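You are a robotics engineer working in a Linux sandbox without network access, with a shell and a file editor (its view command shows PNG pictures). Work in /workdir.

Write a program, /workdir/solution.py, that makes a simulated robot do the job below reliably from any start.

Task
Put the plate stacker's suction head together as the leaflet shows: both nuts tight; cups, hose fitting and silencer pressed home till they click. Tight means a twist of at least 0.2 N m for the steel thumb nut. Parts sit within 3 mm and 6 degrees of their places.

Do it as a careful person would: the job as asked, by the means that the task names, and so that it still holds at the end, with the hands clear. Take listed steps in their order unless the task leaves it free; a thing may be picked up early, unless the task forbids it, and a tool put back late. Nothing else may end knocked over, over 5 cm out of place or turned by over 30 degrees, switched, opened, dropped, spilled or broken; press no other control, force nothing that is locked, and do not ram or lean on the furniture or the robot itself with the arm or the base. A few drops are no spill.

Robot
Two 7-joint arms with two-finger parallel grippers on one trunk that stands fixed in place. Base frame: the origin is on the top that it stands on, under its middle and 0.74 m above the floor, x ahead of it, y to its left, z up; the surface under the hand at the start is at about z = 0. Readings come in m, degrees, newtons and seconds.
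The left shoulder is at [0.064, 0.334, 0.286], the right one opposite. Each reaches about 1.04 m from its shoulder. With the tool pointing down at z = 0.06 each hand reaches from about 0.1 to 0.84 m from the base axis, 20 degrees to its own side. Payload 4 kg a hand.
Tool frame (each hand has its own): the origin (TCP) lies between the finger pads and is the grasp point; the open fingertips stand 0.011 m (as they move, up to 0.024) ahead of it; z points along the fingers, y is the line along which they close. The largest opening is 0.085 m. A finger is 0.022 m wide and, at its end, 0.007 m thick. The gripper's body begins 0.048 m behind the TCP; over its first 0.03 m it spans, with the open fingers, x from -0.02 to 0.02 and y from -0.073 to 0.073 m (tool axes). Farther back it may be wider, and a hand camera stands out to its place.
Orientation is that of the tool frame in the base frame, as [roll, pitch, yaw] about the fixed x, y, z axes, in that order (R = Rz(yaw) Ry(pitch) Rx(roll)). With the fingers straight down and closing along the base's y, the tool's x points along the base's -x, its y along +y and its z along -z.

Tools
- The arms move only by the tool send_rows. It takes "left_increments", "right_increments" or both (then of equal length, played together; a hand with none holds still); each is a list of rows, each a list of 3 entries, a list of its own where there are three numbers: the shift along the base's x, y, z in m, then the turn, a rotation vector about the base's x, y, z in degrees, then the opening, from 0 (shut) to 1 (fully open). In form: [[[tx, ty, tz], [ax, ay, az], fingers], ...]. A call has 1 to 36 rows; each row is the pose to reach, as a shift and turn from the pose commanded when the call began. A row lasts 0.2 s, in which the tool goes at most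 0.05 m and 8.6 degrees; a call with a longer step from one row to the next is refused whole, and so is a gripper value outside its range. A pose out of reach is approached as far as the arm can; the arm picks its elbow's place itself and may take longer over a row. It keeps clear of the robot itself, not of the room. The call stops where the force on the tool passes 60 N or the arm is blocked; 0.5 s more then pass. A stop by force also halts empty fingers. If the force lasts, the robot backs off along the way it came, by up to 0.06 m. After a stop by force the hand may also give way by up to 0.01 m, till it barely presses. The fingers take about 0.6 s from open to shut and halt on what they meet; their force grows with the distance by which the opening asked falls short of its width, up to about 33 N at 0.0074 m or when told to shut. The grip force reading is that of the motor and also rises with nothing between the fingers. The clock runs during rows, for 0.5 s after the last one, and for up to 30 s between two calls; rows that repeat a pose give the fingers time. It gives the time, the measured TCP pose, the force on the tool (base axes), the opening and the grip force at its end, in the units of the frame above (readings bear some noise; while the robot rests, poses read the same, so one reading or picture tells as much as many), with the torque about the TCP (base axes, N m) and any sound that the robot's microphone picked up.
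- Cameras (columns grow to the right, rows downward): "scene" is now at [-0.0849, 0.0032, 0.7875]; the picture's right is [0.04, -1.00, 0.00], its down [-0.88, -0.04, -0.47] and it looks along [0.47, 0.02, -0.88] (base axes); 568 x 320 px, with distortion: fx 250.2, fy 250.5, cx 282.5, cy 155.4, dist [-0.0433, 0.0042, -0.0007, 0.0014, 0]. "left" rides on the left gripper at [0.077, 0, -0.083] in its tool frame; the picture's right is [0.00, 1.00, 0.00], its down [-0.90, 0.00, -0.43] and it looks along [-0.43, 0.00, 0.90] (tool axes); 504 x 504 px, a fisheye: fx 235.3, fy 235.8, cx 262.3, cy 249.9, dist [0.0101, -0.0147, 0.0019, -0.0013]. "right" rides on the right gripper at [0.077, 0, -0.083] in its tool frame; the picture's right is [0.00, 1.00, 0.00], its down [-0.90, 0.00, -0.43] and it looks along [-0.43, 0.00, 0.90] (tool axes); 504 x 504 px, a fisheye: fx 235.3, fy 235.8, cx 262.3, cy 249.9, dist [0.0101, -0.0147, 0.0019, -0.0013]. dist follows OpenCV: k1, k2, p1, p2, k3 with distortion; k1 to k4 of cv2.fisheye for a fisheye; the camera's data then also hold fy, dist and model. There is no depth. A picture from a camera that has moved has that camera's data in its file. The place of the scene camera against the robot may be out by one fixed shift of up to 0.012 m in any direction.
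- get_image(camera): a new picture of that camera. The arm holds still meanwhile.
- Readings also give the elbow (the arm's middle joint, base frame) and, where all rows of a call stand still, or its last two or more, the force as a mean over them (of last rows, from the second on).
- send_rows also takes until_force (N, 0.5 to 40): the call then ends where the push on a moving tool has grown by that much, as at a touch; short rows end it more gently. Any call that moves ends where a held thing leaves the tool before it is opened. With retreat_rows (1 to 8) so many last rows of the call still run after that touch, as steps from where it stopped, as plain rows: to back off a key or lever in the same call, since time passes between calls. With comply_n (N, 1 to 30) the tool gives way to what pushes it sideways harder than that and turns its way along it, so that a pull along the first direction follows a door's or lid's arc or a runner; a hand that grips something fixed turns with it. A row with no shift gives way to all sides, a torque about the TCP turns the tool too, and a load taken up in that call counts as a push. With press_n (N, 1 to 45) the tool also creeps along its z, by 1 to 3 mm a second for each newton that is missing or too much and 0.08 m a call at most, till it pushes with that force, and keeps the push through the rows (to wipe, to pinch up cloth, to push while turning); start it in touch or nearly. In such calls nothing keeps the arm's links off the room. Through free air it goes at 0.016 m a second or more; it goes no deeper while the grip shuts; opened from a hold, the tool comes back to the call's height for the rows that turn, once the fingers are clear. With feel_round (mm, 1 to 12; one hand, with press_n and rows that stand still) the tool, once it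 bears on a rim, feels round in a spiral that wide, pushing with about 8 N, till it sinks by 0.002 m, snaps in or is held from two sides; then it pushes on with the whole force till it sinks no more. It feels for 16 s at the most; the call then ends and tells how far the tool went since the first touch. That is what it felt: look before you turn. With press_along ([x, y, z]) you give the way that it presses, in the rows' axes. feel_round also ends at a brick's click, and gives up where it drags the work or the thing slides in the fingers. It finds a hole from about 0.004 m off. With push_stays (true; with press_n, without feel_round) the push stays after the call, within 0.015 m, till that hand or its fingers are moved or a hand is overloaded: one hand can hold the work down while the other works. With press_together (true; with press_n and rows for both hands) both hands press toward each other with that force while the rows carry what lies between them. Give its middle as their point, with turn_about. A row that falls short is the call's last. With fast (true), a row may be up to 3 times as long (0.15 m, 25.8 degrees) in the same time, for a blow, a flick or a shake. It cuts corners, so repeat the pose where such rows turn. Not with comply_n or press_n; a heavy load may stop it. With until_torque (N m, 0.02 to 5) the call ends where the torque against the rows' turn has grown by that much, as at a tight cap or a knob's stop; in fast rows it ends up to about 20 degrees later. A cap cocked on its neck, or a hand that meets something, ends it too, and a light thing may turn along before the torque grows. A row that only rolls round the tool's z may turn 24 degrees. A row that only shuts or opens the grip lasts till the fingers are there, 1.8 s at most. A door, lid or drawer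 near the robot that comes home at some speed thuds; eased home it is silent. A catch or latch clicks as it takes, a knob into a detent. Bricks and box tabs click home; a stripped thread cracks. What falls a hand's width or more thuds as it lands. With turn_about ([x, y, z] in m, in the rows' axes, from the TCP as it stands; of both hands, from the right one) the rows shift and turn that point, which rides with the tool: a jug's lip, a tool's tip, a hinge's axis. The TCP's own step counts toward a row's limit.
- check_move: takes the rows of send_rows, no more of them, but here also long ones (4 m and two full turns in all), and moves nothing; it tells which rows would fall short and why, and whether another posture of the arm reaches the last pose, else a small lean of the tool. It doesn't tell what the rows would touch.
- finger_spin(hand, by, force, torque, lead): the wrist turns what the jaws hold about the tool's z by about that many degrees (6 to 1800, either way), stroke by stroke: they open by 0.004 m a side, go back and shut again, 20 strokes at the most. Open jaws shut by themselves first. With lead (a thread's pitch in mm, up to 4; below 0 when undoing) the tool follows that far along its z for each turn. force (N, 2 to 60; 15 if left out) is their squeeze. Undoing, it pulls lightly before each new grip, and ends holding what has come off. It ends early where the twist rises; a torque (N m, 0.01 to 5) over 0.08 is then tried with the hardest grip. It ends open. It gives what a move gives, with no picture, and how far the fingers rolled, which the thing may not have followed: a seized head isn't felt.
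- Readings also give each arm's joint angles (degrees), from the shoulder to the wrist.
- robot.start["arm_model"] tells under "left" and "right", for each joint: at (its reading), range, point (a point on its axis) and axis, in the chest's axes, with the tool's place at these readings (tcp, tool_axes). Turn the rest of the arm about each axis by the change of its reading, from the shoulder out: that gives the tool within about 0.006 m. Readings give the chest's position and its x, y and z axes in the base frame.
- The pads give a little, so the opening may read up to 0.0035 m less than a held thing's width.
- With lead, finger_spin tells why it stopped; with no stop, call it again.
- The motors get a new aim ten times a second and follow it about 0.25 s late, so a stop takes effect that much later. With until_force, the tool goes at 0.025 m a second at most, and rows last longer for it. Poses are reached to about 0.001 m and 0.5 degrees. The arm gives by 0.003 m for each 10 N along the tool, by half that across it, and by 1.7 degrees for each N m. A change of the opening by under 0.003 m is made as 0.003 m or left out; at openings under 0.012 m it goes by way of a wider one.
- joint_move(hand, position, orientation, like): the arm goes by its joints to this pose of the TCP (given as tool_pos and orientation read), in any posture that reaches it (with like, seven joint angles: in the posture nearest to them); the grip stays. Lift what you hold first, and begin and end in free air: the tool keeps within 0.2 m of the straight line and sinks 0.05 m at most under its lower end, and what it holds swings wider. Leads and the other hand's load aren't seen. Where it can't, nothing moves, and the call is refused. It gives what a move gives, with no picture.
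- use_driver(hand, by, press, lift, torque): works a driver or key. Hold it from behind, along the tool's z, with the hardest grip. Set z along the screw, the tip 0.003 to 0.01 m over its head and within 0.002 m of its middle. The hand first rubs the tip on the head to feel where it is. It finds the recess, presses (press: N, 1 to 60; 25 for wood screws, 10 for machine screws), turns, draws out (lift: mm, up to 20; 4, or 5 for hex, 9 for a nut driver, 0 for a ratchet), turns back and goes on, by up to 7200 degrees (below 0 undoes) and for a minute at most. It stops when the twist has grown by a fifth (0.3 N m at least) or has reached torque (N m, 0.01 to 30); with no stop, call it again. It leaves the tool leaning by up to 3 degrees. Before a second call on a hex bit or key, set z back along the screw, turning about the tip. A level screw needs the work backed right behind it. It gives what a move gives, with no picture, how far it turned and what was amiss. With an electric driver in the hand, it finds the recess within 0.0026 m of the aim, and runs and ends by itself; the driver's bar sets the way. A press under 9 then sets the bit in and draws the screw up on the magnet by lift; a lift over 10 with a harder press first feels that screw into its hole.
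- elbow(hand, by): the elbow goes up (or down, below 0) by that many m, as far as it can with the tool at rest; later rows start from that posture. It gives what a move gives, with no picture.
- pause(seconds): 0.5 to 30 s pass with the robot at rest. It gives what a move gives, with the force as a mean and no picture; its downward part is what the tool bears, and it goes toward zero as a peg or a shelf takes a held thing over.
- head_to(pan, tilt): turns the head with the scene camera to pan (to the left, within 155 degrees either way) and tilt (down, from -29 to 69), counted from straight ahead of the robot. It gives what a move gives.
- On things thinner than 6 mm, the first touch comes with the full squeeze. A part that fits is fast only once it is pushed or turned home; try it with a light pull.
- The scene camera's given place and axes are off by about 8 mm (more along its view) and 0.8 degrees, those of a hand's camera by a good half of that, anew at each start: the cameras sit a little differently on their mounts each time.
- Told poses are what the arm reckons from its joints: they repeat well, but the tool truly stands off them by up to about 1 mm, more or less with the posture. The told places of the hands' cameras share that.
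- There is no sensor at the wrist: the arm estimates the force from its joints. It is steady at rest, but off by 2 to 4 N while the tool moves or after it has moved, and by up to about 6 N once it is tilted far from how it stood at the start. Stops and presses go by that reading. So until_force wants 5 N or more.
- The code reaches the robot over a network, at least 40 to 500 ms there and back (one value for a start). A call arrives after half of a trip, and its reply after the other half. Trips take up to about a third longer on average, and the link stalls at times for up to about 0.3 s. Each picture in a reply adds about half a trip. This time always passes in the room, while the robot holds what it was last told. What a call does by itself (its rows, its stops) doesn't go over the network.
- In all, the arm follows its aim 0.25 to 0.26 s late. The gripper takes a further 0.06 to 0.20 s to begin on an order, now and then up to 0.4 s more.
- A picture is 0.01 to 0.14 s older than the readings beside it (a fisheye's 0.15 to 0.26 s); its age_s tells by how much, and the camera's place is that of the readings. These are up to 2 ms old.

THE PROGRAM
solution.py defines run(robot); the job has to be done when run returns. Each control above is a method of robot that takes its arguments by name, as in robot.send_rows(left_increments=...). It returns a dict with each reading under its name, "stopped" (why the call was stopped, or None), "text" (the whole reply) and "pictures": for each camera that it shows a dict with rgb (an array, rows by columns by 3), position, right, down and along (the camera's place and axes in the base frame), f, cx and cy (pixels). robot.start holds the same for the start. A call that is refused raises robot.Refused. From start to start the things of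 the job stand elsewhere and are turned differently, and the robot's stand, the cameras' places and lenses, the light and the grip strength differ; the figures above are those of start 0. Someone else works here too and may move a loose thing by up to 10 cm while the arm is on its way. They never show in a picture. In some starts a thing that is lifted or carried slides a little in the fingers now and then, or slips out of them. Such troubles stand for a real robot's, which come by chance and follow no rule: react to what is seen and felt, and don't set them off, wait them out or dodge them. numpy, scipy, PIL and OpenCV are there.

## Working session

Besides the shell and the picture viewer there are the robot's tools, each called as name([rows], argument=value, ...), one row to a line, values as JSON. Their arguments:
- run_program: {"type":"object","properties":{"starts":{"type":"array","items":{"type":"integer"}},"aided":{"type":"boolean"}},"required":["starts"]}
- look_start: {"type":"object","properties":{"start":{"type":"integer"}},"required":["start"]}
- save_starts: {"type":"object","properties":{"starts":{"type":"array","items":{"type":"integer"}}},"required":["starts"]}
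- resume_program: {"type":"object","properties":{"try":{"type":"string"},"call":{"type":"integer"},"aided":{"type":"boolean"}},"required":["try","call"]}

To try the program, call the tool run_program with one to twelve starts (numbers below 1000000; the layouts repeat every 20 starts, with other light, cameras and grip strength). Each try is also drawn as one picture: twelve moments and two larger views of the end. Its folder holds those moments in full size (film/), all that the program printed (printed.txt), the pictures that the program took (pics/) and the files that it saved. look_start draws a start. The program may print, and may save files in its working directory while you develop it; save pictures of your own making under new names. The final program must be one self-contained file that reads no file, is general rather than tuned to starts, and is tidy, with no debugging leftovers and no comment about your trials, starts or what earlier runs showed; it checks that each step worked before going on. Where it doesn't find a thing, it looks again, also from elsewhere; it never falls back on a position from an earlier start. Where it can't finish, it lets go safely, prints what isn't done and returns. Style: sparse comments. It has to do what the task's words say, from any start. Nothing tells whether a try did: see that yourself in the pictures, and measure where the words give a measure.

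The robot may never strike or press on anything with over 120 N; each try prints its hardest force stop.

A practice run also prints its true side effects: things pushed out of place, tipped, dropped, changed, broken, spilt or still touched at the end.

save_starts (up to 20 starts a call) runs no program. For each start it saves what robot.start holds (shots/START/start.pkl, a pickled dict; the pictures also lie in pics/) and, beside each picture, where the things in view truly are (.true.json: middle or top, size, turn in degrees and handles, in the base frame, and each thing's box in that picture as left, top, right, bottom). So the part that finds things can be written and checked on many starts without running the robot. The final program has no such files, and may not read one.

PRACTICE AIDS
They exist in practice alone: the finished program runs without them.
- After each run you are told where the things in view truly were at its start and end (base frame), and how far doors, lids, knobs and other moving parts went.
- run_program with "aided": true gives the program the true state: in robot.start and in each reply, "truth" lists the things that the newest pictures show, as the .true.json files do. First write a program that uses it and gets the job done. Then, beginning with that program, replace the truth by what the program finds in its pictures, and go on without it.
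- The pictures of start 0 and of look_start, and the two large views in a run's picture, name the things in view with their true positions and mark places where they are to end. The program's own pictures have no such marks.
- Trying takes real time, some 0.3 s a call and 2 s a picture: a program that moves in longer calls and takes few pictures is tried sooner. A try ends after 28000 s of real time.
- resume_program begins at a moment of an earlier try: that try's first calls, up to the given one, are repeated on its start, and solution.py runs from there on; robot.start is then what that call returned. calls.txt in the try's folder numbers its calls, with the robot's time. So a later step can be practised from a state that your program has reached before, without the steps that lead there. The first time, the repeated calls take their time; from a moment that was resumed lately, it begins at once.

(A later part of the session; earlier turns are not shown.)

```bash
cd /workdir && cat src/a_geometry.py src/c_shapes.py src/d_camera.py src/e1_station.py src/e2_parts.py
```

```text
"""Assembles the plate stacker's suction head in the order of its leaflet."""
import collections
import contextlib
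import functools
import itertools

import cv2
import numpy as np
from scipy.optimize import least_squares
from scipy.sparse.csgraph import dijkstra
from scipy.spatial.transform import Rotation

MM = 1e-3
EX, EY, EZ = np.eye(3)
CAMERA_AT = np.array([0.077, 0.0, -0.083])
DOWN = np.diag([-1.0, 1.0, -1.0])


class Trouble(Exception):
    """A step did not work out; it may be tried again."""


class Refusal(Trouble):
    """The robot would not make a move."""


def unit(v):
    v = np.asarray(v, float)
    return v / (np.linalg.norm(v, axis=-1, keepdims=True) + 1e-12)


def turn(vector):
    return Rotation.from_rotvec(vector).as_matrix()


def about_z(degrees):
    return turn(np.radians(degrees) * EZ)


def rotvec(R):
    return Rotation.from_matrix(R).as_rotvec()


def angle(a, b):
    return float(np.degrees(np.arccos(np.clip(unit(a) @ unit(b), -1, 1))))


def attitude(yaw=0.0, tilt=0.0, side=0.0):
    """Tool axes: fingers down, the camera toward the robot; tilt swings the fingers away from the camera."""
    return about_z(yaw) @ turn(np.radians(side) * EX) @ turn(-np.radians(tilt) * EY) @ DOWN


def frame_of(axis):
    z = unit(axis)
    x = unit(np.cross(EY if abs(z[1]) < 0.9 else EX, z))
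    return np.column_stack([x, np.cross(z, x), z])


class Pose:
    def __init__(self, p=(0, 0, 0), R=np.eye(3)):
        self.p, self.R = np.array(p, float), np.array(R, float)

    def __call__(self, points):
        return np.asarray(points, float) @ self.R.T + self.p

    def __mul__(self, other):
        return Pose(self(other.p), self.R @ other.R)

    def inv(self):
        return Pose(-self.p @ self.R, self.R.T)

    def local(self, points):
        return (np.asarray(points, float) - self.p) @ self.R

    def shifted(self, d):
        return Pose(self.p + d, self.R)

    def nudged(self, v):
        """Moved by a shift and a rotation vector in its own axes."""
        return self * Pose(v[:3], turn(v[3:6]))

    @property
    def axis(self):
        return self.R[:, 2]


# ---------------------------------------------------------------- shapes of the robot and the station

TABLE, STEEL, DARK, PLEATS, BRASS, BRONZE, BLUE, RED, SHADE, PAPER, OTHER = range(11)


class Shape:
    """A box, or a cylinder about its z axis when round. A pad widens it for collision checks."""

    def __init__(self, pose, half, skin=OTHER, round=False, pad=0.0):
        self.pose, self.half, self.skin, self.round, self.pad = pose, np.array(half, float), skin, round, pad

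    def placed(self, pose):
        return Shape(pose * self.pose, self.half, self.skin, self.round, self.pad)

    def distance(self, points):
        d = np.abs(self.pose.local(points))
        if self.round:
            d = np.stack([np.hypot(d[..., 0], d[..., 1]), d[..., 2]], -1) - self.half[1:]
        else:
            d = d - self.half
        return np.linalg.norm(np.maximum(d, 0), axis=-1) + np.minimum(d.max(-1), 0) - self.pad

    def hit(self, origin, rays):
        """How far each ray runs before it meets the shape."""
        o, d = self.pose.local(origin), rays @ self.pose.R + 1e-12
        a, b = (-self.half - o) / d, (self.half - o) / d
        near, far = np.minimum(a, b).max(-1), np.maximum(a, b).min(-1)
        if self.round:
            k = d[..., 0] ** 2 + d[..., 1] ** 2
            mid = -(d[..., :2] @ o[:2]) / k
            span = mid ** 2 - (o[:2] @ o[:2] - self.half[0] ** 2) / k
            root = np.sqrt(np.maximum(span, 0))
            near, far = np.maximum(near, mid - root), np.minimum(far, mid + root)
        return np.where((near < far) & (near > 0), near, np.inf)

    def surface(self, spacing):
        counts = np.ceil(2 * self.half / spacing).astype(int) + 1
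        grid = np.stack(np.meshgrid(*[np.linspace(-1, 1, n) for n in counts]), -1).reshape(-1, 3)
        grid = grid[np.abs(grid).max(1) == 1]
        if self.round:
            grid[:, :2] /= np.maximum(np.hypot(grid[:, :1], grid[:, 1:2]), 1)
        return self.pose(grid * self.half)


def block(x, y, z, skin=OTHER, pad=0.0):
    """A box from its ranges in mm."""
    ranges = np.array([x, y, z]) * MM
    return Shape(Pose(ranges.mean(1)), np.ptp(ranges, axis=1) / 2, skin, pad=pad)


def rod(a, b, radius, skin=OTHER, pad=0.0):
    a, b = np.array(a, float), np.array(b, float)
    return Shape(Pose((a + b) / 2, frame_of(b - a)), [radius, radius, np.linalg.norm(b - a) / 2], skin, True, pad)


def top_of(shape):
    return shape.pose.p[2] + np.abs(shape.pose.R[2]) @ shape.half


def clearance(shapes, points, radii=0.0, enough=0.03):
    """Least gap between the shapes and each set of spheres; points has the shape (sets, spheres, 3)."""
    radii = np.broadcast_to(radii, points.shape[:-1])
    gaps = np.full(points.shape[:-1], enough)
    low, high = points.min((0, 1)), points.max((0, 1))
    for shape in shapes:
        reach = np.abs(shape.pose.R) @ shape.half + shape.pad + enough
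        a, b = shape.pose.p - reach, shape.pose.p + reach
        if (a > high + radii.max()).any() or (b < low - radii.max()).any():
            continue
        near = (points[..., 2] - radii < b[2]) & (points[..., 1] + radii > a[1]) & (points[..., 1] - radii < b[1])
        gaps[near] = np.minimum(gaps[near], shape.distance(points[near]) - radii[near])
    return gaps.min(-1)


def fingertip(width):
    """How far the fingertips stand ahead of the TCP."""
    return np.sqrt(0.0575 ** 2 - (width / 2 - 0.0057) ** 2) - 0.033


def gripper_shapes(width):
    """The pads first, then the linkage and the palm, in tool axes."""
    h, tip = width / 2 / MM, fingertip(width) / MM
    swing = 0.8 * (1 - h / 42.5) - 0.13
    crank = (30.6 + 31.8 * np.cos(swing), -83 + 31.8 * np.sin(swing))
    pads = [block((-11, 11), (h, h + 7), (tip - 38, tip)), block((-9, 9), (h + 7, h + 12.5), (tip - 38, tip - 6))]
    links = [block((-14, 14), (h + 1, h + 16), (tip - 52, tip - 38))]
    knee = (h + 25.5, tip - 50.5)
    for a, b, wide in (((13.2, -77), (h + 7.5, tip - 44), 19.5), (crank, knee, 18), ((h + 9, tip - 41), knee, 14)):
        a, b = np.array([0, *a]) * MM, np.array([0, *b]) * MM
        along = unit(b - a)
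        pose = Pose((a + b) / 2, np.column_stack([EX, np.cross(along, EX), along]))
        links.append(Shape(pose, [wide * MM, 0.0065, np.linalg.norm(b - a) / 2 + 0.004]))
    half_turn = Pose(R=about_z(180))
    return (pads + [s.placed(half_turn) for s in pads],
            links + [s.placed(half_turn) for s in links] + [block((-20, 20), (-25, 25), (-100, -48))])


@functools.lru_cache(64)
def gripper_spheres(width):
    pads, links = gripper_shapes(width)
    groups = [(s.surface(0.0056), 0.0) for s in pads] + [(s.surface(0.014), 0.002) for s in links]
    groups += [([(0, y, -0.082) for y in (-0.028, 0.028)], 0.022),
               (circle((0, 0, -0.086), 0.053, 24)[0], 0.002), (circle((0, 0, -0.103), 0.037, 10)[0], 0.017),
               ([(0, 0, -0.138)], 0.054), ([(0, 0, z) for z in np.arange(-0.17, -0.31, -0.022)], 0.044),
               ([(0.084, 0, -0.1)], 0.028), ([(0.053, 0, -0.112)], 0.02),
               ([(0.056, y, -0.158) for y in (-0.03, 0, 0.03)], 0.027)]
    return np.vstack([g for g, _ in groups]), np.concatenate([np.full(len(g), r) for g, r in groups])


def limb_spheres(points):
    """Spheres along the upper arm and the forearm, from joint points of shape (n, 8, 3)."""
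    upper, fore = np.linspace(0.35, 1, 8)[:, None], np.linspace(0.1, 1, 9)[:, None]
    centres = [points[:, 1:2] * (1 - upper) + points[:, 3:4] * upper, points[:, 3:4] * (1 - fore) + points[:, 5:6] * fore]
    return np.concatenate(centres, 1), np.r_[np.full(8, 0.06), np.linspace(0.06, 0.05, 9)]


POST = [rod((0, 0, 0), (0, 0, 0.09), 0.055, pad=0.003), block((-130, 66), (-28, 28), (88, 107), pad=0.004),
        rod((0, 0, 0.1), (-0.11, 0, 0.8), 0.03, pad=0.01)]
BEHIND_POST = block((-900, -100), (-1, 1), (0, 1200))
UNSEEN = [block((-2000, 2000), (-2000, 2000), (-100, 120)), block((400, 2000), (-2000, 2000), (0, 230)),
          block((650, 2000), (-2000, 2000), (0, 2000))]

# The station in its own frame: the origin is on the table under the middle of the manifold bar.
BAR_TOP = 0.052
PLATE_SEAT = 0.067
PLATE_TOP = 0.073
STUD_TOP = 0.0855
BORES = [(x, y) for x in (0.017, -0.017) for y in (0.036, -0.036)]
STUDS = [(0.0, 0.078), (0.0, -0.078)]
AIR_IN, EXHAUST = (0.0, 0.119), (0.0, -0.119)
PLATE_REST = Pose((0.1, 0.26, 0.012), about_z(90))
STEM_RACK = [(0.004, 0.217 + 0.042 * k, 0.006) for k in range(4)]
TABLE_TOP = block((-350, 435), (-610, 610), (-100, 0), TABLE)
PLATE_SHADOW = block((68, 132), (200, 320), (-1, 0.1), STEEL)
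FIXTURES = [
    TABLE_TOP,
    block((-400, 480), (620, 2000), (-100, 10)),
    block((475, 600), (-2000, 2000), (-100, 1500)),
    block((-52, 52), (-150, 150), (0, 8), BLUE),
    block((-32, 32), (-135, 135), (8, 52), STEEL),
    block((-64, 24), (196, 364), (0, 32), STEEL), block((-64, 24), (184, 376), (0, 4), STEEL),
    block((-64, 24), (-364, -196), (0, 20), STEEL), block((-64, 24), (-376, -184), (0, 4), STEEL),
    block((68, 132), (200, 208), (0, 12), STEEL), block((68, 132), (312, 320), (0, 12), STEEL),
    block((90, 110), (208, 312), (0, 4), STEEL),
    block((-32, -14), (99, 135), (51, 52.1)), block((-32, -14), (-135, -99), (51, 52.1)),
    *[block((-44, 44), (y - 14, y + 14), (8, 38), BLUE) for y in (-99, 99)],
    *[rod((-0.049, y, 0.023), (0.049, y, 0.023), 0.005, STEEL) for y in (-0.099, 0.099)],
    *[rod((x, y, BAR_TOP), (x, y, top), r, STEEL) for x, y in STUDS for top, r in ((PLATE_SEAT, 0.008), (STUD_TOP, 0.004))],
    *[rod((x, y, BAR_TOP), (x, y, BAR_TOP + 0.0002), 0.0085 if x else 0.0115, STEEL) for x, y in [(0, 0), *BORES]],
    *[rod((-0.044, y, 0.032), (-0.044, y, 0.0322), 0.0085, STEEL) for _, y, _ in STEM_RACK],
]


def leaflet_shapes(pose, spare=0.0):
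    """The leaflet and the stand behind it; pose is the middle of its lower edge."""
    face = pose * Pose(R=turn(np.radians(30) * EY))
    half = 210 + spare / MM
    return [block((0, 150), (-half, half), (0, 300), PAPER, 0.006 + spare).placed(face)]


# ---------------------------------------------------------------- pictures

def camera_pose(picture):
    u, _, vt = np.linalg.svd(np.column_stack([picture['right'], picture['down'], picture['along']]))
    return Pose(picture['position'], u @ vt)


def sample(image, uv):
    flat = np.asarray(uv, np.float32).reshape(-1, 2)
    grid = np.zeros((len(flat) // 1024 * 1024 + 1024, 2), np.float32)
    grid[:len(flat)] = flat
    values = cv2.remap(image, grid.reshape(-1, 1024, 2), None, cv2.INTER_LINEAR)
    return values.reshape((-1,) + image.shape[2:])[:len(flat)].reshape(np.shape(uv)[:-1] + image.shape[2:])


class View:
    """A picture with the pose of its camera; for a hand's camera also the tool's pose and opening."""

    def __init__(self, picture, cam, tool=None, width=0.0, robot=()):
        self.cam, self.tool, self.width, self.robot = cam, tool, width, list(robot)
        self.rgb = cv2.GaussianBlur(np.asarray(picture['rgb'], np.float32), (0, 0), 0.6)
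        self.f = np.array([picture['f'], picture.get('fy', picture['f'])])
        self.centre = np.array([picture['cx'], picture['cy']])
        self.k = np.array(picture.get('dist', np.zeros(5)), float)
        self.fisheye = picture.get('model') == 'fisheye'

    def bend(self, theta):
        t, k = theta ** 2, self.k
        return 1 + t * (k[0] + t * (k[1] + t * (k[2] + t * k[3])))

    def project(self, points, cam=None):
        q = (cam or self.cam).local(points)
        if self.fisheye:
            r = np.hypot(q[..., :1], q[..., 1:2]) + 1e-12
            theta = np.minimum(np.arctan2(r, q[..., 2:]), 1.5)
            return q[..., :2] / r * theta * self.bend(theta) * self.f + self.centre
        xy = np.clip(q[..., :2] / np.maximum(q[..., 2:], 1e-3), -2, 2)
        r2 = (xy ** 2).sum(-1, keepdims=True)
        return xy * (1 + r2 * (self.k[0] + r2 * self.k[1])) * self.f + self.centre

    def rays(self, uv):
        xy = (np.asarray(uv, float) - self.centre) / self.f
        r = theta = np.linalg.norm(xy, axis=-1, keepdims=True) + 1e-12
        for _ in range(4):
            theta = r / self.bend(theta)
        return np.concatenate([xy / r * np.sin(theta), np.cos(theta)], -1) @ self.cam.R.T

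    def inside(self, uv, margin=6):
        size = np.array(self.rgb.shape[1::-1])
        framed = ((uv > margin) & (uv < size - margin)).all(-1)
        return framed & (np.linalg.norm(uv - self.centre, axis=-1) < 250 - margin) if self.fisheye else framed

    def in_sight(self, points, shapes, slack=0.0015):
        """Which points show in the picture with neither the robot nor one of the shapes before them."""
        away = points - self.cam.p
        far = np.linalg.norm(away, axis=-1)
        seen = self.inside(self.project(points))
        for shape in self.robot + list(shapes):
            seen &= shape.hit(self.cam.p, away / far[..., None]) > far - slack
        return seen

    def normals(self, points, tangents):
        uv = self.project(points)
        along = unit(self.project(points + 1e-4 * tangents) - uv)
        return uv, along[:, ::-1] * (1, -1)

    def steps(self, uv, normal, offsets):
        """Colour change per pixel across a line, at offsets along its normal."""
        along = normal[:, ::-1] * (-1, 1)
        at = uv[:, None] + offsets[:, None] * normal[:, None]
        change = sum(sample(self.rgb, at + 0.6 * normal[:, None] + s * along[:, None])
                     - sample(self.rgb, at - 0.6 * normal[:, None] + s * along[:, None]) for s in (-0.8, 0, 0.8))
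        return np.linalg.norm(change, axis=-1) / 3.6

    def edges(self, points, tangents, reach):
        """The picture's edge next to each point of an outline: its pixel, its normal and whether there is one."""
        uv, normal = self.normals(points, tangents)
        offsets = np.arange(-reach - 0.5, reach + 0.6, 0.25)
        g = self.steps(uv, normal, offsets)
        peak = (g[:, 1:-1] >= g[:, :-2]) & (g[:, 1:-1] > g[:, 2:])
        worth = peak * np.sqrt(g[:, 1:-1]) * np.exp(-0.7 * (offsets[1:-1] / reach) ** 2)
        i, k = np.arange(len(g)), worth.argmax(1) + 1
        a, b, c = g[i, k - 1], g[i, k], g[i, k + 1]
        offset = offsets[k] + 0.125 * np.clip((a - c) / (a - 2 * b + c - 1e-9), -1, 1)
        return uv + offset[:, None] * normal, normal, (worth.max(1) > 0) & (b > 4)


def circle(centre, radius, n):
    a = (np.arange(n) + 0.5) * 2 * np.pi / n
    return np.c_[radius * np.cos(a), radius * np.sin(a), 0 * a] + centre, np.c_[-np.sin(a), np.cos(a), 0 * a]


def stroke(a, b, n):
    a, b = np.array(a, float), np.array(b, float)
    return a + (np.arange(n)[:, None] + 0.5) / n * (b - a), np.tile(unit(b - a), (n, 1))


def rectangle(hx, hy, z, spacing=0.008):
    corners = np.array([(-hx, -hy, z), (hx, -hy, z), (hx, hy, z), (-hx, hy, z)])
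    return [stroke(a, b, int(np.linalg.norm(b - a) / spacing)) for a, b in zip(corners, np.roll(corners, -1, 0))]
< truncated lines 347-388 >
...  return np.concatenate(gaps)

        scale = max(0.35, reach / 4)
        for _ in range(3):
            r = misses(v)
            J = np.column_stack([(misses(v + 1e-6 * e) - r) / 1e-6 for e in np.eye(len(v))])
            weight = 1 / (1 + (r / scale) ** 2) / 0.7 ** 2
            v = v - np.linalg.solve((J.T * weight) @ J + np.diag(spread ** -2), (J.T * weight) @ r + (v - prior) / spread ** 2)
        share = (np.abs(misses(v)) < 0.8).sum() / total
    return v, share


# ---------------------------------------------------------------- finding the station

def rough_station(view):
    """Matches the blue plate, the grey bar on it and the table around it in a top view of the scene picture."""
    cell = 0.004
    x, y = np.meshgrid(np.arange(-0.1, 0.8, cell), np.arange(-0.8, 0.8, cell), indexing='ij')
    layers = []
    for z in (0.008, BAR_TOP):
        rgb = sample(view.rgb, view.project(np.stack([x, y, np.full_like(x, z)], -1))) + 8
        layers.append(np.log(rgb[..., 2] / rgb[..., 0]))
    table = np.median(layers[0][(np.abs(x - 0.25) < 0.2) & (np.abs(y) < 0.35)])
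    low, high = (layer - table for layer in layers)
    blue, plain, grey = low > 0.8, np.abs(low) < 0.12, (high > 0.15) & (high < 0.7)
    u, v = np.meshgrid(np.arange(-50, 51) * cell, np.arange(-50, 51) * cell, indexing='ij')
    best, found = 1.6, None
    for yaw in range(-30, 31, 2):
        a, b, _ = np.moveaxis(np.stack([u, v, 0 * u], -1) @ about_z(yaw), -1, 0)
        zones = ((blue, (a > -0.052) & (a < -0.032) & (np.abs(b) < 0.15)),
                 (grey, (np.abs(a) < 0.03) & (np.abs(b) < 0.135)),
                 (plain, ((a > -0.075) & (a < -0.056) & (np.abs(b) < 0.15))
                  | ((np.abs(a + 0.01) < 0.05) & (np.abs(np.abs(b) - 0.165) < 0.012))))
        shares = [cv2.filter2D(mask.astype(np.float32), -1, np.float32(zone / zone.sum())) for mask, zone in zones]
        score = np.where(shares[0] > 0.4, sum(shares), 0)
        i = np.unravel_index(score.argmax(), score.shape)
        if score[i] > best:
            best, found = score[i], Pose((x[i], y[i], 0), about_z(yaw))
    return found


def match_outline(view, pose, outline, shifts, yaws):
    """The pose, among shifted and turned ones, whose outline lies on the strongest edges."""
    points, tangents = outline
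    best, found = -1.0, pose
    for yaw in yaws:
        turned = Pose(pose.p, about_z(yaw) @ pose.R)
        world = turned(points)
        _, normal = view.normals(world, tangents @ turned.R.T)
        uv = view.project(world + shifts[:, None])
        change = np.linalg.norm(sample(view.rgb, uv + 1.5 * normal) - sample(view.rgb, uv - 1.5 * normal), axis=-1)
        score = (np.minimum(change, 50) * view.inside(uv)).mean(1)
        if score.max() > best:
            best, found = score.max(), turned.shifted(shifts[score.argmax()])
    return found


def grid(reach, step, heights=(0.0,)):
    side = np.arange(-reach, reach + step / 2, step)
    return np.array(list(itertools.product(side, side, heights)))


def station_edges(view, pose, outline, shapes=()):
    points, tangents = outline
    seen = view.in_sight(pose(points), [s.placed(pose) for s in FIXTURES] + list(shapes))
    return points[seen], tangents[seen]


def fit_mount(views, mount, station):
    """The camera's pose on the hand and the bar's pose that agree best with all views."""
    outline = bar_outline()
    bar = match_outline(views[0], station, outline, grid(0.045, 0.0018), np.arange(-4, 4.1, 1))
    loose = []
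    for view in views:
        rough = match_outline(view, bar, outline, grid(0.015, 0.0015, (-0.006, -0.002, 0.002, 0.006)), (-1, 0, 1))
        visible = station_edges(view, rough, outline)
        v, _ = fit_edges([view], lambda v, i: (rough.nudged(v), view.cam), lambda v, i: visible, np.zeros(6),
                         [0.01] * 3 + [0.02] * 3, (4, 3, 2))
        loose.append(rough.nudged(v))

    def place(v, i):
        return Pose(bar.p + v[6:9], turn(v[9] * EZ) @ bar.R), views[i].tool.shifted(v[10 + 3 * i:13 + 3 * i]) * mount.nudged(v)

    def disagreement(v):
        corners = np.array([(x, y, BAR_TOP) for x in (-0.03, 0.03) for y in (-0.1, 0.1)])
        gaps = [cam.local(pose(corners)) - view.cam.local(seen(corners))
                for (pose, cam), view, seen in zip((place(v, i) for i in range(len(views))), views, loose)]
        return np.r_[np.ravel(gaps) / 0.0005, (v - prior) / spread]

    spread = np.array([0.006] * 3 + [0.012] * 3 + [0.02, 0.02, 0.0007, 0.1] + [0.0002] * 3 * len(views))
    prior = np.zeros(len(spread))
    prior[8] = -bar.p[2]
    v = least_squares(disagreement, prior, x_scale=spread, loss='soft_l1').x
    visible = [station_edges(view, seen, outline) for view, seen in zip(views, loose)]
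    v, share = fit_edges(views, place, lambda v, i: visible[i], v, spread, (2.5, 1.5, 1.5), prior)
    return mount.nudged(v), place(v, 0)[0], share


# ---------------------------------------------------------------- the parts

class Grasp:
    """The tool's pose in a part's frame and the part's width between the pads."""

    def __init__(self, tool, width, cost=0.0):
        self.tool, self.width, self.cost, self.short = tool, width, cost, 0.0
        self.corners = tool([(a, b * (width / 2 + 0.007), fingertip(width)) for a in (-0.011, 0.011) for b in (-1, 1)])
        self.low = self.corners[:, 2].min()


def tool_at(R, height, width, x, depth):
    """The tool's pose that has this height of a part's axis depth mm into the pads and x mm off their middle."""
    return Pose(height * EZ - R @ (x * MM, 0, fingertip(width) - depth * MM), R)


def between_pads(tool, width, heights):
    line = tool.local(heights[:, None] * EZ)
    return (np.abs(line[:, 0]) < 0.0105) & (line[:, 2] < fingertip(width) - 0.0005)


class Kind:
    """A turned part. Its outline lists (radius, height, skin up to the next point) in mm from foot to top.

    To seat it, the pads take it at one of the tilts between the heights of zone and stay above floor.
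    In its seat it is sunk that deep. A soft part gives under each pad.
    """
    rolls = range(0, 360, 15)

    def __init__(self, name, outline, zone, width, sunk=0, floor=-99, bore=0, give=0,
                 tilts=(0, 15, -15, 30, -30, 40, 50, 60, -45, -60)):
        self.name, self.zone, self.width, self.tilts = name, np.array(zone) * MM, width * MM, tilts
        self.sunk, self.floor, self.bore, self.give = sunk * MM, floor * MM, bore * MM, give * MM
        self.outline = np.array(outline)[:, :2] * MM
        self.radius, self.length = self.outline.max(0)
        self.sections = [(a, b, point[2]) for a, b, point in zip(self.outline, self.outline[1:], outline) if b[1] > a[1]]
        self.body = [rod(a[1] * EZ, b[1] * EZ, max(a[0], b[0]), skin) for a, b, skin in self.sections]
        self.core = [rod(a[1] * EZ, b[1] * EZ, min(a[0], b[0]) - 0.0002) for a, b, _ in self.sections]
        self.pieces = np.array([np.vstack([circle(z * EZ, r, 16)[0] for r, z in (a, b)]) for a, b, _ in self.sections])

    @property
    def size(self):
        """How far it reaches from its middle."""
        return np.linalg.norm(self.pieces - self.length / 2 * EZ, axis=-1).max()

    def rests(self):
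        """The ways it can rest on a level top, as poses about its middle."""
        r, z = self.outline.T
        centre = np.average((z[1:] + z[:-1]) / 2, weights=(r[1:] + r[:-1]) ** 2 * np.diff(z))
        pitch = min(np.radians(np.arange(-25, 25.1, 0.5)), key=lambda a: (r * np.cos(a) - (z - centre) * np.sin(a)).max())
        lying = [about_z(yaw) @ (np.cos(pitch), 0, np.sin(pitch)) for yaw in range(0, 360, 15)]
        return [self.resting(frame_of(axis)) for axis in (EZ, -EZ, *lying)]

    def steady_rests(self):
        """The upright and the lying rests in which it may be set down."""
        upright = [rest for rest in self.rests() if rest.axis[2] > 0.9 and self.outline[0, 0] > 0.006]
        lying = [rest for rest in self.rests() if abs(rest.axis[2]) < 0.9]
        return upright[::3], lying[::2]

    def tipped(self, rest):
        """The pose, on the way from standing on its head, from which it falls into a lying rest."""
        return self.resting(frame_of(unit(rest.axis * (1, 1, 0)) - 0.3 * EZ))

    def resting(self, R):
        pose = Pose(-R[:, 2] * self.length / 2, R)
        r, z = self.outline.T
        return pose.shifted(-(pose.p[2] + z * R[2, 2] - r * np.hypot(*R[:2, 2])).min() * EZ)

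    def edges(self, eye):
        """Rims and side outlines as seen from eye, in the part's own frame."""
        curves = [circle(z * EZ, r, int(r / 0.0003)) for r, z in self.outline]
        curves += [circle(z * EZ, self.bore, 14) for z in (0, self.length) if self.bore]
        for (r0, z0), (r1, z1), _ in self.sections:
            cosine = (r0 + (r1 - r0) / (z1 - z0) * (eye[2] - z0)) / np.hypot(*eye[:2])
            for side in (1, -1) if abs(cosine) < 0.9 and z1 - z0 > 0.003 else ():
                out = turn(side * np.arccos(cosine) * EZ) @ unit(eye * (1, 1, 0))
                curves.append(stroke(r0 * out + z0 * EZ, r1 * out + z1 * EZ, int((z1 - z0) / 0.0015)))
        return joined(curves)

    @functools.cache
    def seating_grasps(self):
        """Per tilt a list of grasps across the zone, best first. Some have to let go short of the seat."""
        choices, span = [], np.ptp(self.zone)
        for tilt in self.tilts:
            found = []
            for x, depth in itertools.product(range(-10, 11, 2), range(15)):
                grasp = Grasp(tool_at(attitude(0, tilt), self.zone.mean(), self.width, x, depth), self.width)
                contact = between_pads(grasp.tool, self.width, np.linspace(*self.zone, 40)).mean() * span
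                grasp.short = max(0.0, self.sunk + 0.0012 - grasp.low)
                grasp.cost = ((tilt / 50) ** 2 * (1 if tilt > 0 else 1.6) + abs(tilt) / 50 + grasp.short / 0.008 + abs(x) / 20
                              + 2 * (1 - min(1.0, contact / min(span - 0.002, 0.018))) + depth / 1000)
                if contact > min(0.007, 0.7 * span) and grasp.low > self.floor and grasp.short <= max(0.6 * self.sunk, 0):
                    found.append(grasp)
            choices.append(sorted(found, key=lambda grasp: grasp.cost))
        return choices

    @functools.cache
    def staging_grasps(self):
        """Lists of grasps anywhere across the part or on its ends, for setting it down again."""
        choices, heights = [], np.arange(0.0005, self.length, 0.001)
        radii = np.interp(heights, self.outline[:, 1], self.outline[:, 0])
        for tilt, height in itertools.product((0, 30, 45, 60, 75, 90, 105, 120, 135, 150, -30, -60, -90, -120, -150), heights[3::4]):
            R, found = attitude(0, tilt), []
            for x, depth in itertools.product((0, 6, -6) if self.length < 0.025 else (0,), range(10, 0, -1)):
                held = radii[between_pads(tool_at(R, height, self.width, x, depth), self.width, heights)]
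                contact, width = (held > held.max() - 0.001 - self.give).sum(), 2 * held.max()
                if contact > 5:
                    cost = 2 * (1 - min(1.0, contact / 9)) + 100 * (self.width - width) + 20 * abs(height - self.zone.mean())
                    cost = max(cost, 0) + 0.01 * abs(depth - 6) + 0.04 * abs(x)
                    found.append(Grasp(tool_at(R, height, width, x, depth), width, cost))
            choices.append(sorted(found, key=lambda grasp: grasp.cost))
        for lean in (0, 20, -20):
            R = attitude(0, 90) @ about_z(90) @ turn(np.radians(lean) * EY)
            choices.append([Grasp(tool_at(R, self.length / 2, self.length, 0, depth), self.length, 1.2) for depth in range(8, 1, -1)])
        return choices


class Plate(Kind):
    rolls = (0, 180)

    def __init__(self):
        super().__init__('keeper plate', [(28, 0, STEEL), (28, 6, STEEL)], zone=(0, 6), width=56, sunk=-8, tilts=(0,))
        self.body = self.core = [block((-94, 94), (-28, 28), (0, 6), DARK)]
        self.pieces = np.array([block((x, x + 47), (-28, 28), (0, 6)).surface(1) for x in range(-94, 94, 47)])
        self.sections = self.sections * len(self.pieces)

    def rests(self):
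        return [Pose(R=about_z(yaw)) for yaw in range(0, 180, 5)]

    def staging_grasps(self):
        return self.seating_grasps()

    def edges(self, eye):
        top = self.length * (eye[2] > 0)
        holes = [circle((y, x, top), r, 18) for places, r in ((BORES, 0.00575), (STUDS, 0.0045)) for x, y in places]
        return joined(rectangle(0.094, 0.028, top, 0.004) + holes)


FILTER = Kind('dust filter', [(9.5, 0, DARK), (11, 2, DARK), (11, 4, PLEATS), (11, 28, DARK), (11, 38, DARK)],
              zone=(26, 38), width=22, sunk=24)
BUSH = Kind('guide bush', [(8, 0, BRASS), (8, 23, BRASS), (11, 23, BRASS), (11, 32, BRASS)],
            zone=(23, 32), width=22, sunk=23, bore=4.4)
STEM = Kind('plunger stem', [(4, 0, STEEL), (4, 26, STEEL), (8, 26, STEEL), (8, 30, STEEL), (5, 30, STEEL), (5, 55, STEEL),
                             (3.25, 55, STEEL), (3.25, 65, STEEL)], zone=(33, 55), width=10, sunk=26, floor=32)
NUT = Kind('thumb nut', [(8, 0, STEEL), (8, 4, STEEL), (12.7, 4, STEEL), (12.7, 15, STEEL)],
           zone=(4, 15), width=25, bore=4, tilts=(0,))
CUP = Kind('suction cup', [(8, 0, RED), (8, 9, RED), (12, 13, RED), (10, 17, RED), (14, 22, RED)],
           zone=(12, 22), width=28, give=5, tilts=(0,))
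FITTING = Kind('hose fitting', [(5, 0, STEEL), (5, 12.5, STEEL), (7.5, 12.5, STEEL), (7.5, 21, BLUE), (8.3, 21, BLUE),
                                (8.3, 37, BLUE)], zone=(21, 37), width=16.6, sunk=12.5)
SILENCER = Kind('silencer', [(5, 0, BRASS), (5, 12.5, BRASS), (8, 12.5, BRASS), (8, 24, BRONZE), (7.5, 24, BRONZE),
                             (4.5, 44, BRONZE)], zone=(12.5, 24), width=16, sunk=12.5)
PLATE = Plate()
STOCK = {FILTER: 1, BUSH: 4, STEM: 4, PLATE: 1, NUT: 2, CUP: 4, FITTING: 1, SILENCER: 1}
ALIKE = [[BUSH, SILENCER], [NUT, FILTER, STEM], [CUP], [FITTING], [PLATE]]


class Part:
    """Its pose has the origin at the middle of the foot and z toward the top.

    A sure part is known without pictures, a fixed one counts as scenery, and one that is askew may lean unseen.
    """

    def __init__(self, kind, pose, sure=False):
        self.kind, self.pose, self.sure = kind, pose, sure
        self.range, self.fixed, self.askew = np.inf, False, False

    @property
    def middle(self):
        return self.pose(self.kind.length / 2 * EZ)

    @property
    def upright(self):
        return self.pose.axis[2] > 0.95

    def shapes(self):
        return [shape.placed(self.pose) for shape in self.kind.body]

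    def surface(self, spacing):
        return np.vstack([shape.surface(spacing) for shape in self.shapes()])

    def moved(self, v):
        """The pose after a shift and a turn about the part's middle."""
        R = turn(v[3:6])
        return Pose(self.middle + v[:3] + R @ (self.pose.p - self.middle), R @ self.pose.R)
```

```bash
cd /workdir && cat src/e3_sight.py
```

```text
# ---------------------------------------------------------------- finding parts

# Per skin: weight, mean and spread of log brightness, log red/green and log blue/green, all relative to the table.
LOOKS = {
    TABLE: [(3.0, (0, 0, 0), (0.08, 0.016, 0.022))],
    SHADE: [(0.4, (-0.35, 0.005, -0.01), (0.2, 0.025, 0.04))],
    STEEL: [(0.6, (-0.1, -0.085, 0.19), (0.42, 0.03, 0.05)), (0.4, (-0.55, -0.02, 0.05), (0.28, 0.035, 0.07))],
    DARK: [(1.0, (-0.95, -0.06, 0.16), (0.35, 0.04, 0.08)), (0.3, (-1.8, 0, 0.05), (0.5, 0.1, 0.2))],
    PLEATS: [(0.5, (-0.2, -0.03, 0.08), (0.3, 0.022, 0.04))],
    BRASS: [(0.6, (-0.3, 0.14, -0.7), (0.35, 0.06, 0.22)), (0.4, (-1.1, 0.24, -1.0), (0.5, 0.13, 0.38))],
    BRONZE: [(0.5, (-0.5, 0.22, -0.3), (0.3, 0.07, 0.11))],
    BLUE: [(1.0, (-0.55, -0.55, 0.68), (0.4, 0.16, 0.16))],
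    RED: [(1.0, (-0.65, 0.74, -0.4), (0.45, 0.16, 0.22))],
}
MAY_SHOW = [(TABLE, SHADE, 1), (STEEL, SHADE, 1), (STEEL, DARK, 0.6), (STEEL, PLEATS, 0.5), (DARK, STEEL, 0.3), (PLEATS, SHADE, 0.5),
            (PLEATS, STEEL, 0.3), (BRASS, BRONZE, 0.4), (BRONZE, BRASS, 0.2)]
PASSES_FOR = {TABLE: [TABLE], STEEL: [STEEL, DARK, BLUE, PLEATS, TABLE], BLUE: [BLUE, DARK], DARK: [DARK, STEEL],
              PLEATS: [PLEATS, STEEL, DARK], BRASS: [BRASS, BRONZE, DARK], BRONZE: [BRONZE, BRASS],
              RED: [RED, BRONZE, DARK], PAPER: list(range(SHADE)), OTHER: list(range(SHADE))}
RANGE = 0.4


def grown(mask, by):
    return cv2.dilate(mask.astype(np.uint8), cv2.getStructuringElement(cv2.MORPH_ELLIPSE, (2 * by + 1,) * 2)) > 0


def backdrop(view, shapes):
    """Per pixel the distance to the nearest of the shapes, its skin, and whether that is a raised level top."""
    h, w = view.rgb.shape[:2]
    uv = np.stack(np.meshgrid(np.arange(0.5, w, 2), np.arange(0.5, h, 2)), -1)
    rays = view.rays(uv)
    depth, skin = np.full(uv.shape[:2], 9.0, np.float32), np.full(uv.shape[:2], OTHER, np.uint8)
    for shape in shapes + view.robot:
        away, size = shape.pose.p - view.cam.p, np.linalg.norm(shape.half)
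        i = np.nonzero(rays @ away > (np.sqrt(away @ away - size ** 2) if away @ away > size ** 2 else -np.inf))
        far = shape.hit(view.cam.p, rays[i])
        skin[i] = np.where(far < depth[i], shape.skin, skin[i])
        depth[i] = np.minimum(far, depth[i])
    skin[~view.inside(uv, 3)], depth[~view.inside(uv, 3)] = OTHER, 0
    height = np.float32(view.cam.p[2] + depth * rays[..., 2])
    level = np.uint8((cv2.morphologyEx(height, cv2.MORPH_GRADIENT, np.ones((3, 3))) < 5e-5) & (height > 0.01))
    return [cv2.resize(layer, (w, h), interpolation=cv2.INTER_NEAREST) for layer in (depth, skin, level)]


def bare_tops(view, tops):
    """How likely each pixel of the steel tops shows nothing but the top, whose shine changes smoothly; nan elsewhere."""
    light, bare = np.log(view.rgb + 4).mean(-1), np.full(tops.shape, np.nan, np.float32)
    _, labels, stats, _ = cv2.connectedComponentsWithStats(np.uint8(tops))
    for label in 1 + np.flatnonzero(stats[1:, 4] > 800):
        at = np.nonzero(labels == label)
        y, x = ((axis - axis.mean()) / 100 for axis in at)
        terms = np.column_stack([x ** a * y ** b for a in range(4) for b in range(4 - a)])
        off = light[at] - np.median(light[at])
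        for scale in (0.3, 0.15, 0.08, 0.05):
            weighted = terms.T / (1 + (off / scale) ** 2) ** 2
            off = light[at] - terms @ np.linalg.solve(weighted @ terms + 0.01 * np.eye(10), weighted @ light[at])
        bare[at] = np.maximum(np.exp(-0.5 * (off / 0.08) ** 2), 0.5 * np.exp(-0.5 * (off / 0.28) ** 2) * (off < 0))
    return bare


def skin_odds(view, table):
    """How likely each pixel shows each skin, with the light taken from the table around it."""
    log = np.log(view.rgb + 4)
    colour = np.dstack([log.mean(-1), log[..., 0] - log[..., 1], log[..., 2] - log[..., 1]])
    colour -= np.median(colour[table], 0)
    plain = np.float32(table & (np.abs(colour) < (0.45, 0.04, 0.055)).all(-1))[..., None]
    small = cv2.resize(np.dstack([colour * plain, plain]), (63, 63), interpolation=cv2.INTER_AREA)
    light = cv2.resize(cv2.GaussianBlur(small, (0, 0), 2.5), colour.shape[1::-1])
    colour -= light[..., :3] / (light[..., 3:] + 0.02)
    odds = np.array([sum(weight / np.prod(spread) * np.exp(-0.5 * (((colour - np.float32(mean)) / np.float32(spread)) ** 2).sum(-1))
                         for weight, mean, spread in LOOKS[skin]) for skin in sorted(LOOKS)], np.float32)
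    odds /= odds.sum(0) + 0.02
    mixed = odds.copy()
    for skin, look, share in MAY_SHOW:
        mixed[skin] += share * odds[look]
    return mixed[:SHADE]


def appraise(view, shapes, keen=False):
    """Notes in the view how much each pixel speaks for each skin and against what the shapes would show there.

    A keen look also notices steel on steel tops, but shadows there with it.
    """
    view.depth, skin, level = backdrop(view, shapes)
    table = (skin == TABLE) & (view.depth < 0.6)
    odds = skin_odds(view, table if table.sum() > 500 else skin < PAPER)
    near = {s: grown(skin == s, 7 if s == OTHER else 2) for s in PASSES_FOR}
    passes = np.zeros(odds.shape, bool)
    for s, mask in near.items():
        passes[PASSES_FOR[s]] |= mask
    passes[[STEEL, DARK, PLEATS]] |= near[BLUE] & near[TABLE]
    bare = bare_tops(view, (level > 0) & np.isin(skin, (STEEL, DARK)) & ~near[OTHER] & keen)
    expected = np.where(passes, odds, 0).max(0) * np.nan_to_num(bare, nan=1)
    odds[[STEEL, DARK, PLEATS]] *= 1 - 0.7 * np.nan_to_num(bare) ** 2
    view.gain = np.float16(np.log(odds + 0.05) - np.log(expected + 0.05))
    view.gain[:, skin >= PAPER] = 0
    view.table = np.float16(odds[TABLE])
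    return view


def paint(view, kind, pose):
    """The pixels that the part would cover in the picture, and their skins."""
    uv = view.project(pose(kind.pieces))
    corner = np.floor(uv.min((0, 1))).astype(int)
    w, h = np.ceil(uv.max((0, 1))).astype(int) - corner + 1
    patch = np.zeros((h, w), np.uint8)
    eye = pose.local(view.cam.p)[2]
    for i in np.argsort([-abs((a[1] + b[1]) / 2 - eye) for a, b, _ in kind.sections]):
        cv2.fillConvexPoly(patch, cv2.convexHull(np.int32((uv[i] - corner) * 16)), kind.sections[i][2], shift=4)
    rows, columns = np.nonzero(patch)
    return rows + corner[1], columns + corner[0], patch[rows, columns]


def evidence(view, kind, pose, shifts, taken=None):
    """The gain of each pixel of the part for each shift of it; nan where it is hidden."""
    middle = pose(kind.length / 2 * EZ)
    rows, columns, skins = paint(view, kind, pose)
    thin = 1 + len(rows) // 500
    du, dv = np.int32(np.round(view.project(middle + shifts) - view.project(middle))).T
    h, w = view.depth.shape
    at = np.clip(rows[::thin] + dv[:, None], 0, h - 1), np.clip(columns[::thin] + du[:, None], 0, w - 1)
    gain = np.float32(view.gain[skins[::thin], at[0], at[1]])
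    hidden = view.depth[at] < np.linalg.norm(middle - view.cam.p) - 0.6 * np.abs(kind.pieces).max() - 0.005
    return np.where(hidden if taken is None else hidden | taken[at], np.nan, gain), thin


def support(views, kind, pose, shifts, taken):
    total = np.zeros(len(shifts))
    for view in views:
        gain, thin = evidence(view, kind, pose, shifts, taken.get(view))
        total += np.nansum(gain, 1) * thin
    return total


def verdict(view, part):
    """Whether the part shows where it is believed to be: its mean gain, or None where the view cannot tell."""
    if not watching([view], part.middle):
        return None
    gain = evidence(view, part.kind, part.pose, grid(0.002, 0.001))[0]
    gain = gain[np.nansum(gain, 1).argmax()]
    telling = np.abs(np.nan_to_num(gain)) > 0.5
    return float(gain[telling].mean()) if telling.mean() > 0.4 else None


def watching(views, point):
    found = []
    for view in views:
        uv, far = view.project(point), np.linalg.norm(point - view.cam.p)
        if far < RANGE and view.inside(uv, 15) and view.depth[int(uv[1]), int(uv[0])] > far - 0.02:
            found.append(view)
    return found


def witnesses(views, part):
    """The newest view, and the three nearest of the others that show something at the part's place."""
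    near = sorted(watching(views[1:], part.middle), key=lambda view: np.linalg.norm(view.cam.p - part.middle))
    return views[:1] + list(itertools.islice((view for view in near if (verdict(view, part) or 0) > -1), 3))


def covered(view, parts):
    mask = np.zeros(view.depth.shape, bool)
    for part in parts:
        if view.inside(view.project(part.middle), -80):
            rows, columns, _ = paint(view, part.kind, part.pose)
            mask[np.clip(rows, 0, mask.shape[0] - 1), np.clip(columns, 0, mask.shape[1] - 1)] = True
    return mask


def blobs(view, parts):
    """Patches that neither the station nor a known part accounts for: their ray, area and share of each skin."""
    odd = (view.gain[1:].max(0) > 1.5) & ~grown(covered(view, parts), 3) & (view.depth < RANGE)
    odd = cv2.morphologyEx(np.uint8(odd), cv2.MORPH_CLOSE, np.ones((3, 3), np.uint8))
    odd = cv2.morphologyEx(odd, cv2.MORPH_OPEN, np.ones((3, 3), np.uint8))
    n, labels, stats, centres = cv2.connectedComponentsWithStats(odd)
    for i in 1 + np.argsort(-stats[1:, 4]):
        mask = labels == i
        area = stats[i, 4] * (np.median(view.depth[mask]) / view.f[0]) ** 2
        if area > 1.1e-4:
            yield view.rays(centres[i]), area, np.bincount(view.gain[1:, mask].argmax(0) + 1, minlength=8) / mask.sum()


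def levels(fixtures, point):
    """Heights of the tops under and next to a point."""
    rays = unit(np.array([(x, y, -1) for x in (-0.004, 0, 0.004) for y in (-0.004, 0, 0.004)]))
    tops = 2 + np.min([s.hit(np.r_[point[:2], 2], rays) for s in fixtures if s.skin < PAPER], 0) * rays[:, 2]
    return {round(z, 3) for z in tops if -0.01 < z < 0.08}


def rests_along(view, ray, kinds, fixtures, taken):
    """Resting parts that may account for what the view shows along the ray: a few of each sort, the best first."""
    def at_height(z):
        return view.cam.p + ray * (z - view.cam.p[2]) / min(ray[2], -0.1)

    floors = [z for z in set().union(*(levels(fixtures, at_height(z)) for z in (0.01, 0.025, 0.04, 0.06, 0.08)))
              if z in levels(fixtures, at_height(z + 0.012))]
    guesses, kept, counts = [], [], collections.Counter()
    for kind in kinds:
        shifts = grid(0.07, 0.005) if kind is PLATE else grid(0.014, 0.002)
        for rest, z in itertools.product(kind.rests(), floors + [0.012] * (kind is PLATE)):
            pose = rest.shifted(at_height(z + rest(kind.length / 2 * EZ)[2]) * (1, 1, 0) + z * EZ)
            total = support([view], kind, pose, shifts, taken)
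            guesses.append((total.max(), Part(kind, pose.shifted(shifts[total.argmax()]))))
    guesses.sort(key=lambda guess: -guess[0])
    for total, part in guesses:
        sort = part.kind, round(part.pose.axis[2])
        counts[sort] += 1
        if counts[sort] <= 4 and total > 0.55 * guesses[0][0]:
            kept.append(part)
    return kept


def identify(views, ray, kinds, fixtures, others):
    """The resting part of one of the kinds that best accounts for what the first view shows along the ray."""
    taken = {views[0]: covered(views[0], others)}
    guesses = rests_along(views[0], ray, kinds, fixtures, taken)
    if not guesses:
        return None
    views = witnesses(views, guesses[0])
    taken.update({view: covered(view, others) for view in views[1:]})
    part = max(guesses, key=lambda part: score(views, part, taken) * (1 if part.upright else 0.9))
    part.range = min(np.linalg.norm(view.cam.p - part.middle) for view in views) if len(views) > 2 else RANGE
    return part


def unrested(views, part, taken):
    """The part at the heights and leans that the views back best, whatever may hold it there."""
    kind, ray = part.kind, unit(part.middle - views[0].cam.p)
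    along = [ray * (z - part.middle[2]) / ray[2] for z in np.arange(0.005, 0.1, 0.005)]
    shifts = (grid(0.004, 0.004)[:, None] + along).reshape(-1, 3)
    limit = np.radians(40 if kind is PLATE else 180)
    poses = [part.moved(np.r_[0, 0, 0, part.pose.R @ v]) for v in grid(limit, limit / 8) if np.linalg.norm(v) < 1.01 * limit]
    totals = np.array([support(views, kind, pose, shifts, taken) for pose in poses])
    found = []
    for i in np.argsort(-totals.max(1)):
        if len(found) < 3 and all(angle(poses[i].axis, other.pose.axis) > 50 for other in found):
            found.append(Part(kind, poses[i].shifted(shifts[totals[i].argmax()])))
    for part, (turned, step) in itertools.product(found, ((8, 0.002), (4, 0.001), (2, 0.001), (2, 0.001))):
        shifts = grid(2 * step, step, np.arange(-2, 3) * step)
        turns = grid(1, 1, (-1, 0, 1) if kind is PLATE else (0,)) * np.radians(turned) * (0.5 if kind is PLATE else 1)
        poses = [part.moved(np.r_[0, 0, 0, part.pose.R @ v]) for v in turns]
        totals = np.array([support(views, kind, pose, shifts, taken) for pose in poses])
        i, k = np.unravel_index(totals.argmax(), totals.shape)
        part.pose, part.askew = poses[i].shifted(shifts[k]), True
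    return found


def settle(views, part, taken):
    """Shifts and turns the part on its support to where the views back it best."""
    for reach, yaws in ((0.006, (0,)), (0.002, (0, -7, 7)), (0.001, (0, -3, 3))):
        shifts = grid(reach, 0.001)
        level = abs(part.pose.axis[2]) > 0.99 and part.kind is not PLATE
        poses = [part.moved(np.r_[0, 0, 0, 0, 0, np.radians(yaw) * (0.3 if part.kind is PLATE else 1)]) for yaw in yaws[:1 if level else 3]]
        totals = np.array([support(views, part.kind, pose, shifts, taken) for pose in poses])
        i, k = np.unravel_index(totals.argmax(), totals.shape)
        part.pose = poses[i].shifted(shifts[k])
    return totals.max()


def sharpness(view, part):
    """How much of the part's outline lies on edges of the picture, from 0 to 1."""
    points, tangents = part_edges(view, part.kind, part.pose, [])
    if len(points) < 10:
        return 0.5
    steps = view.steps(*view.normals(part.pose(points), tangents @ part.pose.R.T), np.array([-0.7, 0, 0.7])).max(1)
    return float((steps / (steps + 8)).mean())


def score(views, part, taken):
    return settle(views, part, taken) * np.mean([sharpness(view, part) for view in views])


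def likely_kinds(area, shares):
    if area > 0.0016 and shares[[STEEL, DARK]].sum() > 0.7:
        return [PLATE]
    kinds = [BUSH, SILENCER] * int(shares[BRASS] + shares[BRONZE] > 0.25) + [CUP] * int(shares[RED] > 0.25)
    return kinds + [FITTING] * int(shares[BLUE] > 0.15) + [NUT, FILTER, STEM] * int(shares[[STEEL, DARK, PLEATS]].sum() > 0.6)


def part_edges(view, kind, pose, shapes):
    points, tangents = kind.edges(pose.local(view.cam.p))
    seen = view.in_sight(pose(points), shapes) & view.in_sight(pose(points), [s.placed(pose) for s in kind.core], 0.0004)
    return points[seen], tangents[seen]


def refine(views, part, spread, shapes, reaches=(3, 2, 1.5)):
    """Fits the part's outline to the views; all but the first may be off by a little. Returns the share that fits."""
    def place(v, i):
        return part.moved(v).shifted(v[3 + 3 * i:6 + 3 * i] * (i > 0)), views[i].cam

    spread = np.r_[spread, [0.0005] * 3 * (len(views) - 1)]
    v, share = fit_edges(views, place, lambda v, i: part_edges(views[i], part.kind, place(v, i)[0], shapes),
                         np.zeros(len(spread)), spread, reaches)
    part.pose = part.moved(v)
    return share


def measure(views, part, others, shapes):
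    """Pins down the pose of a resting part; one that lies may also lean on something."""
    views = witnesses(views, part)
    taken = {view: covered(view, others) for view in views}
    kind, spread = part.kind, np.r_[0.002, 0.002, 0.0004, np.radians([0.3, 0.3, 3])]
    if abs(part.pose.axis[2]) < 0.95:
        centred = kind.resting(part.pose.R)
        floor = part.middle - centred(kind.length / 2 * EZ)
        level = unit(np.cross(EZ, part.pose.axis))
        props = [s for s in shapes if top_of(s) > floor[2] + 0.002]
        propped = clearance(props, part.surface(0.004)[None])[0] < 0.002
        leans = (0, 8, -8, 16, -16, 24, -24, 32, -32) if propped else (0,)
        options = [Part(kind, kind.resting(turn(np.radians(lean) * level) @ part.pose.R).shifted(floor)) for lean in leans]
        scores = np.array([score(views, option, taken) for option in options])
        gaps = clearance(props, np.array([option.surface(0.004) for option in options]))
        odds = np.exp(np.minimum(gaps + 0.0015, 0) / 0.006) * np.where(np.equal(leans, 0), 1, np.where(gaps < 0.002, 0.93, 0.7))
        best = np.argmax(scores * odds)
        part.pose, part.askew = options[best].pose, best > 0 or gaps[0] < -0.0015
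        spread = np.r_[0.002, 0.002, 0.0007, np.radians([2, 2, 4] if part.askew else [0.5, 0.5, 4])]
    elif kind is not STEM:
        settle(views, part, taken)
    return refine(views[:3], part, spread, shapes)


def shows_at(view, part, shapes):
    """Whether the part's outline shows in the picture at its height, give or take a little."""
    trial = Part(part.kind, part.pose)
    share = refine([view], trial, np.r_[0.0007, 0.0007, 0.002, np.radians([1, 1, 0.3])], shapes, (2.5, 1.5))
    return share > 0.45 and np.linalg.norm(trial.middle - part.middle) < 0.0022


def bar_offset(view, station, shapes):
    """How far the bar shows from where it is reckoned to be; this takes out the error of the arm's posture."""
    visible = station_edges(view, station, bar_outline(), shapes)
    v, share = fit_edges([view], lambda v, i: (station.shifted(v), view.cam), lambda v, i: visible, np.zeros(3),
                         [0.001] * 3, (2.5, 1.5))
    return v if share > 0.5 and len(visible[0]) > 40 else np.zeros(3)


def find_leaflet(views, station):
    """The middle of the leaflet's lower edge: there is table in front of it and beside it, but not on it."""
    slope = turn(np.radians(30) * EY)
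    edge = [(0, y, 0.004) for y in np.linspace(-0.2, 0.2, 21)]
    sides = np.array([(0, y, z) for y in (-0.21, 0.21) for z in np.linspace(0.01, 0.08, 8)])
    inner = np.vstack([np.add(edge, 0.004 * EZ), sides * (1, 0.975, 1)]) @ slope.T
    outer = np.vstack([np.add(edge, -0.008 * EX), (sides * (1, 1.025, 1)) @ slope.T])
    pose, best = station * Pose((0.24, 0, 0)), 0.0
    for shifts, yaws in ((grid(0.12, 0.008), range(-16, 17, 2)), (grid(0.008, 0.002), (-1, -0.5, 0, 0.5, 1))):
        scores = np.zeros((len(yaws), len(shifts)))
        for view, (i, yaw) in itertools.product(views, enumerate(yaws)):
            turned = Pose(pose.p, about_z(yaw) @ pose.R)
            table = np.float32(view.table) * (view.depth > 0.12) * (view.depth < 2)
            clear = np.float32(view.depth > 0.12)
            a, b = (view.project(turned(points) + shifts[:, None]) for points in (outer, inner))
            scores[i] += ((sample(table, a) - sample(table, b)) * sample(clear, a) * sample(clear, b)).sum(1)
        i, k = np.unravel_index(scores.argmax(), scores.shape)
        pose, best = Pose(pose.p + shifts[k], about_z(yaws[i]) @ pose.R), scores.max()
    return pose if best > 25 else None
```

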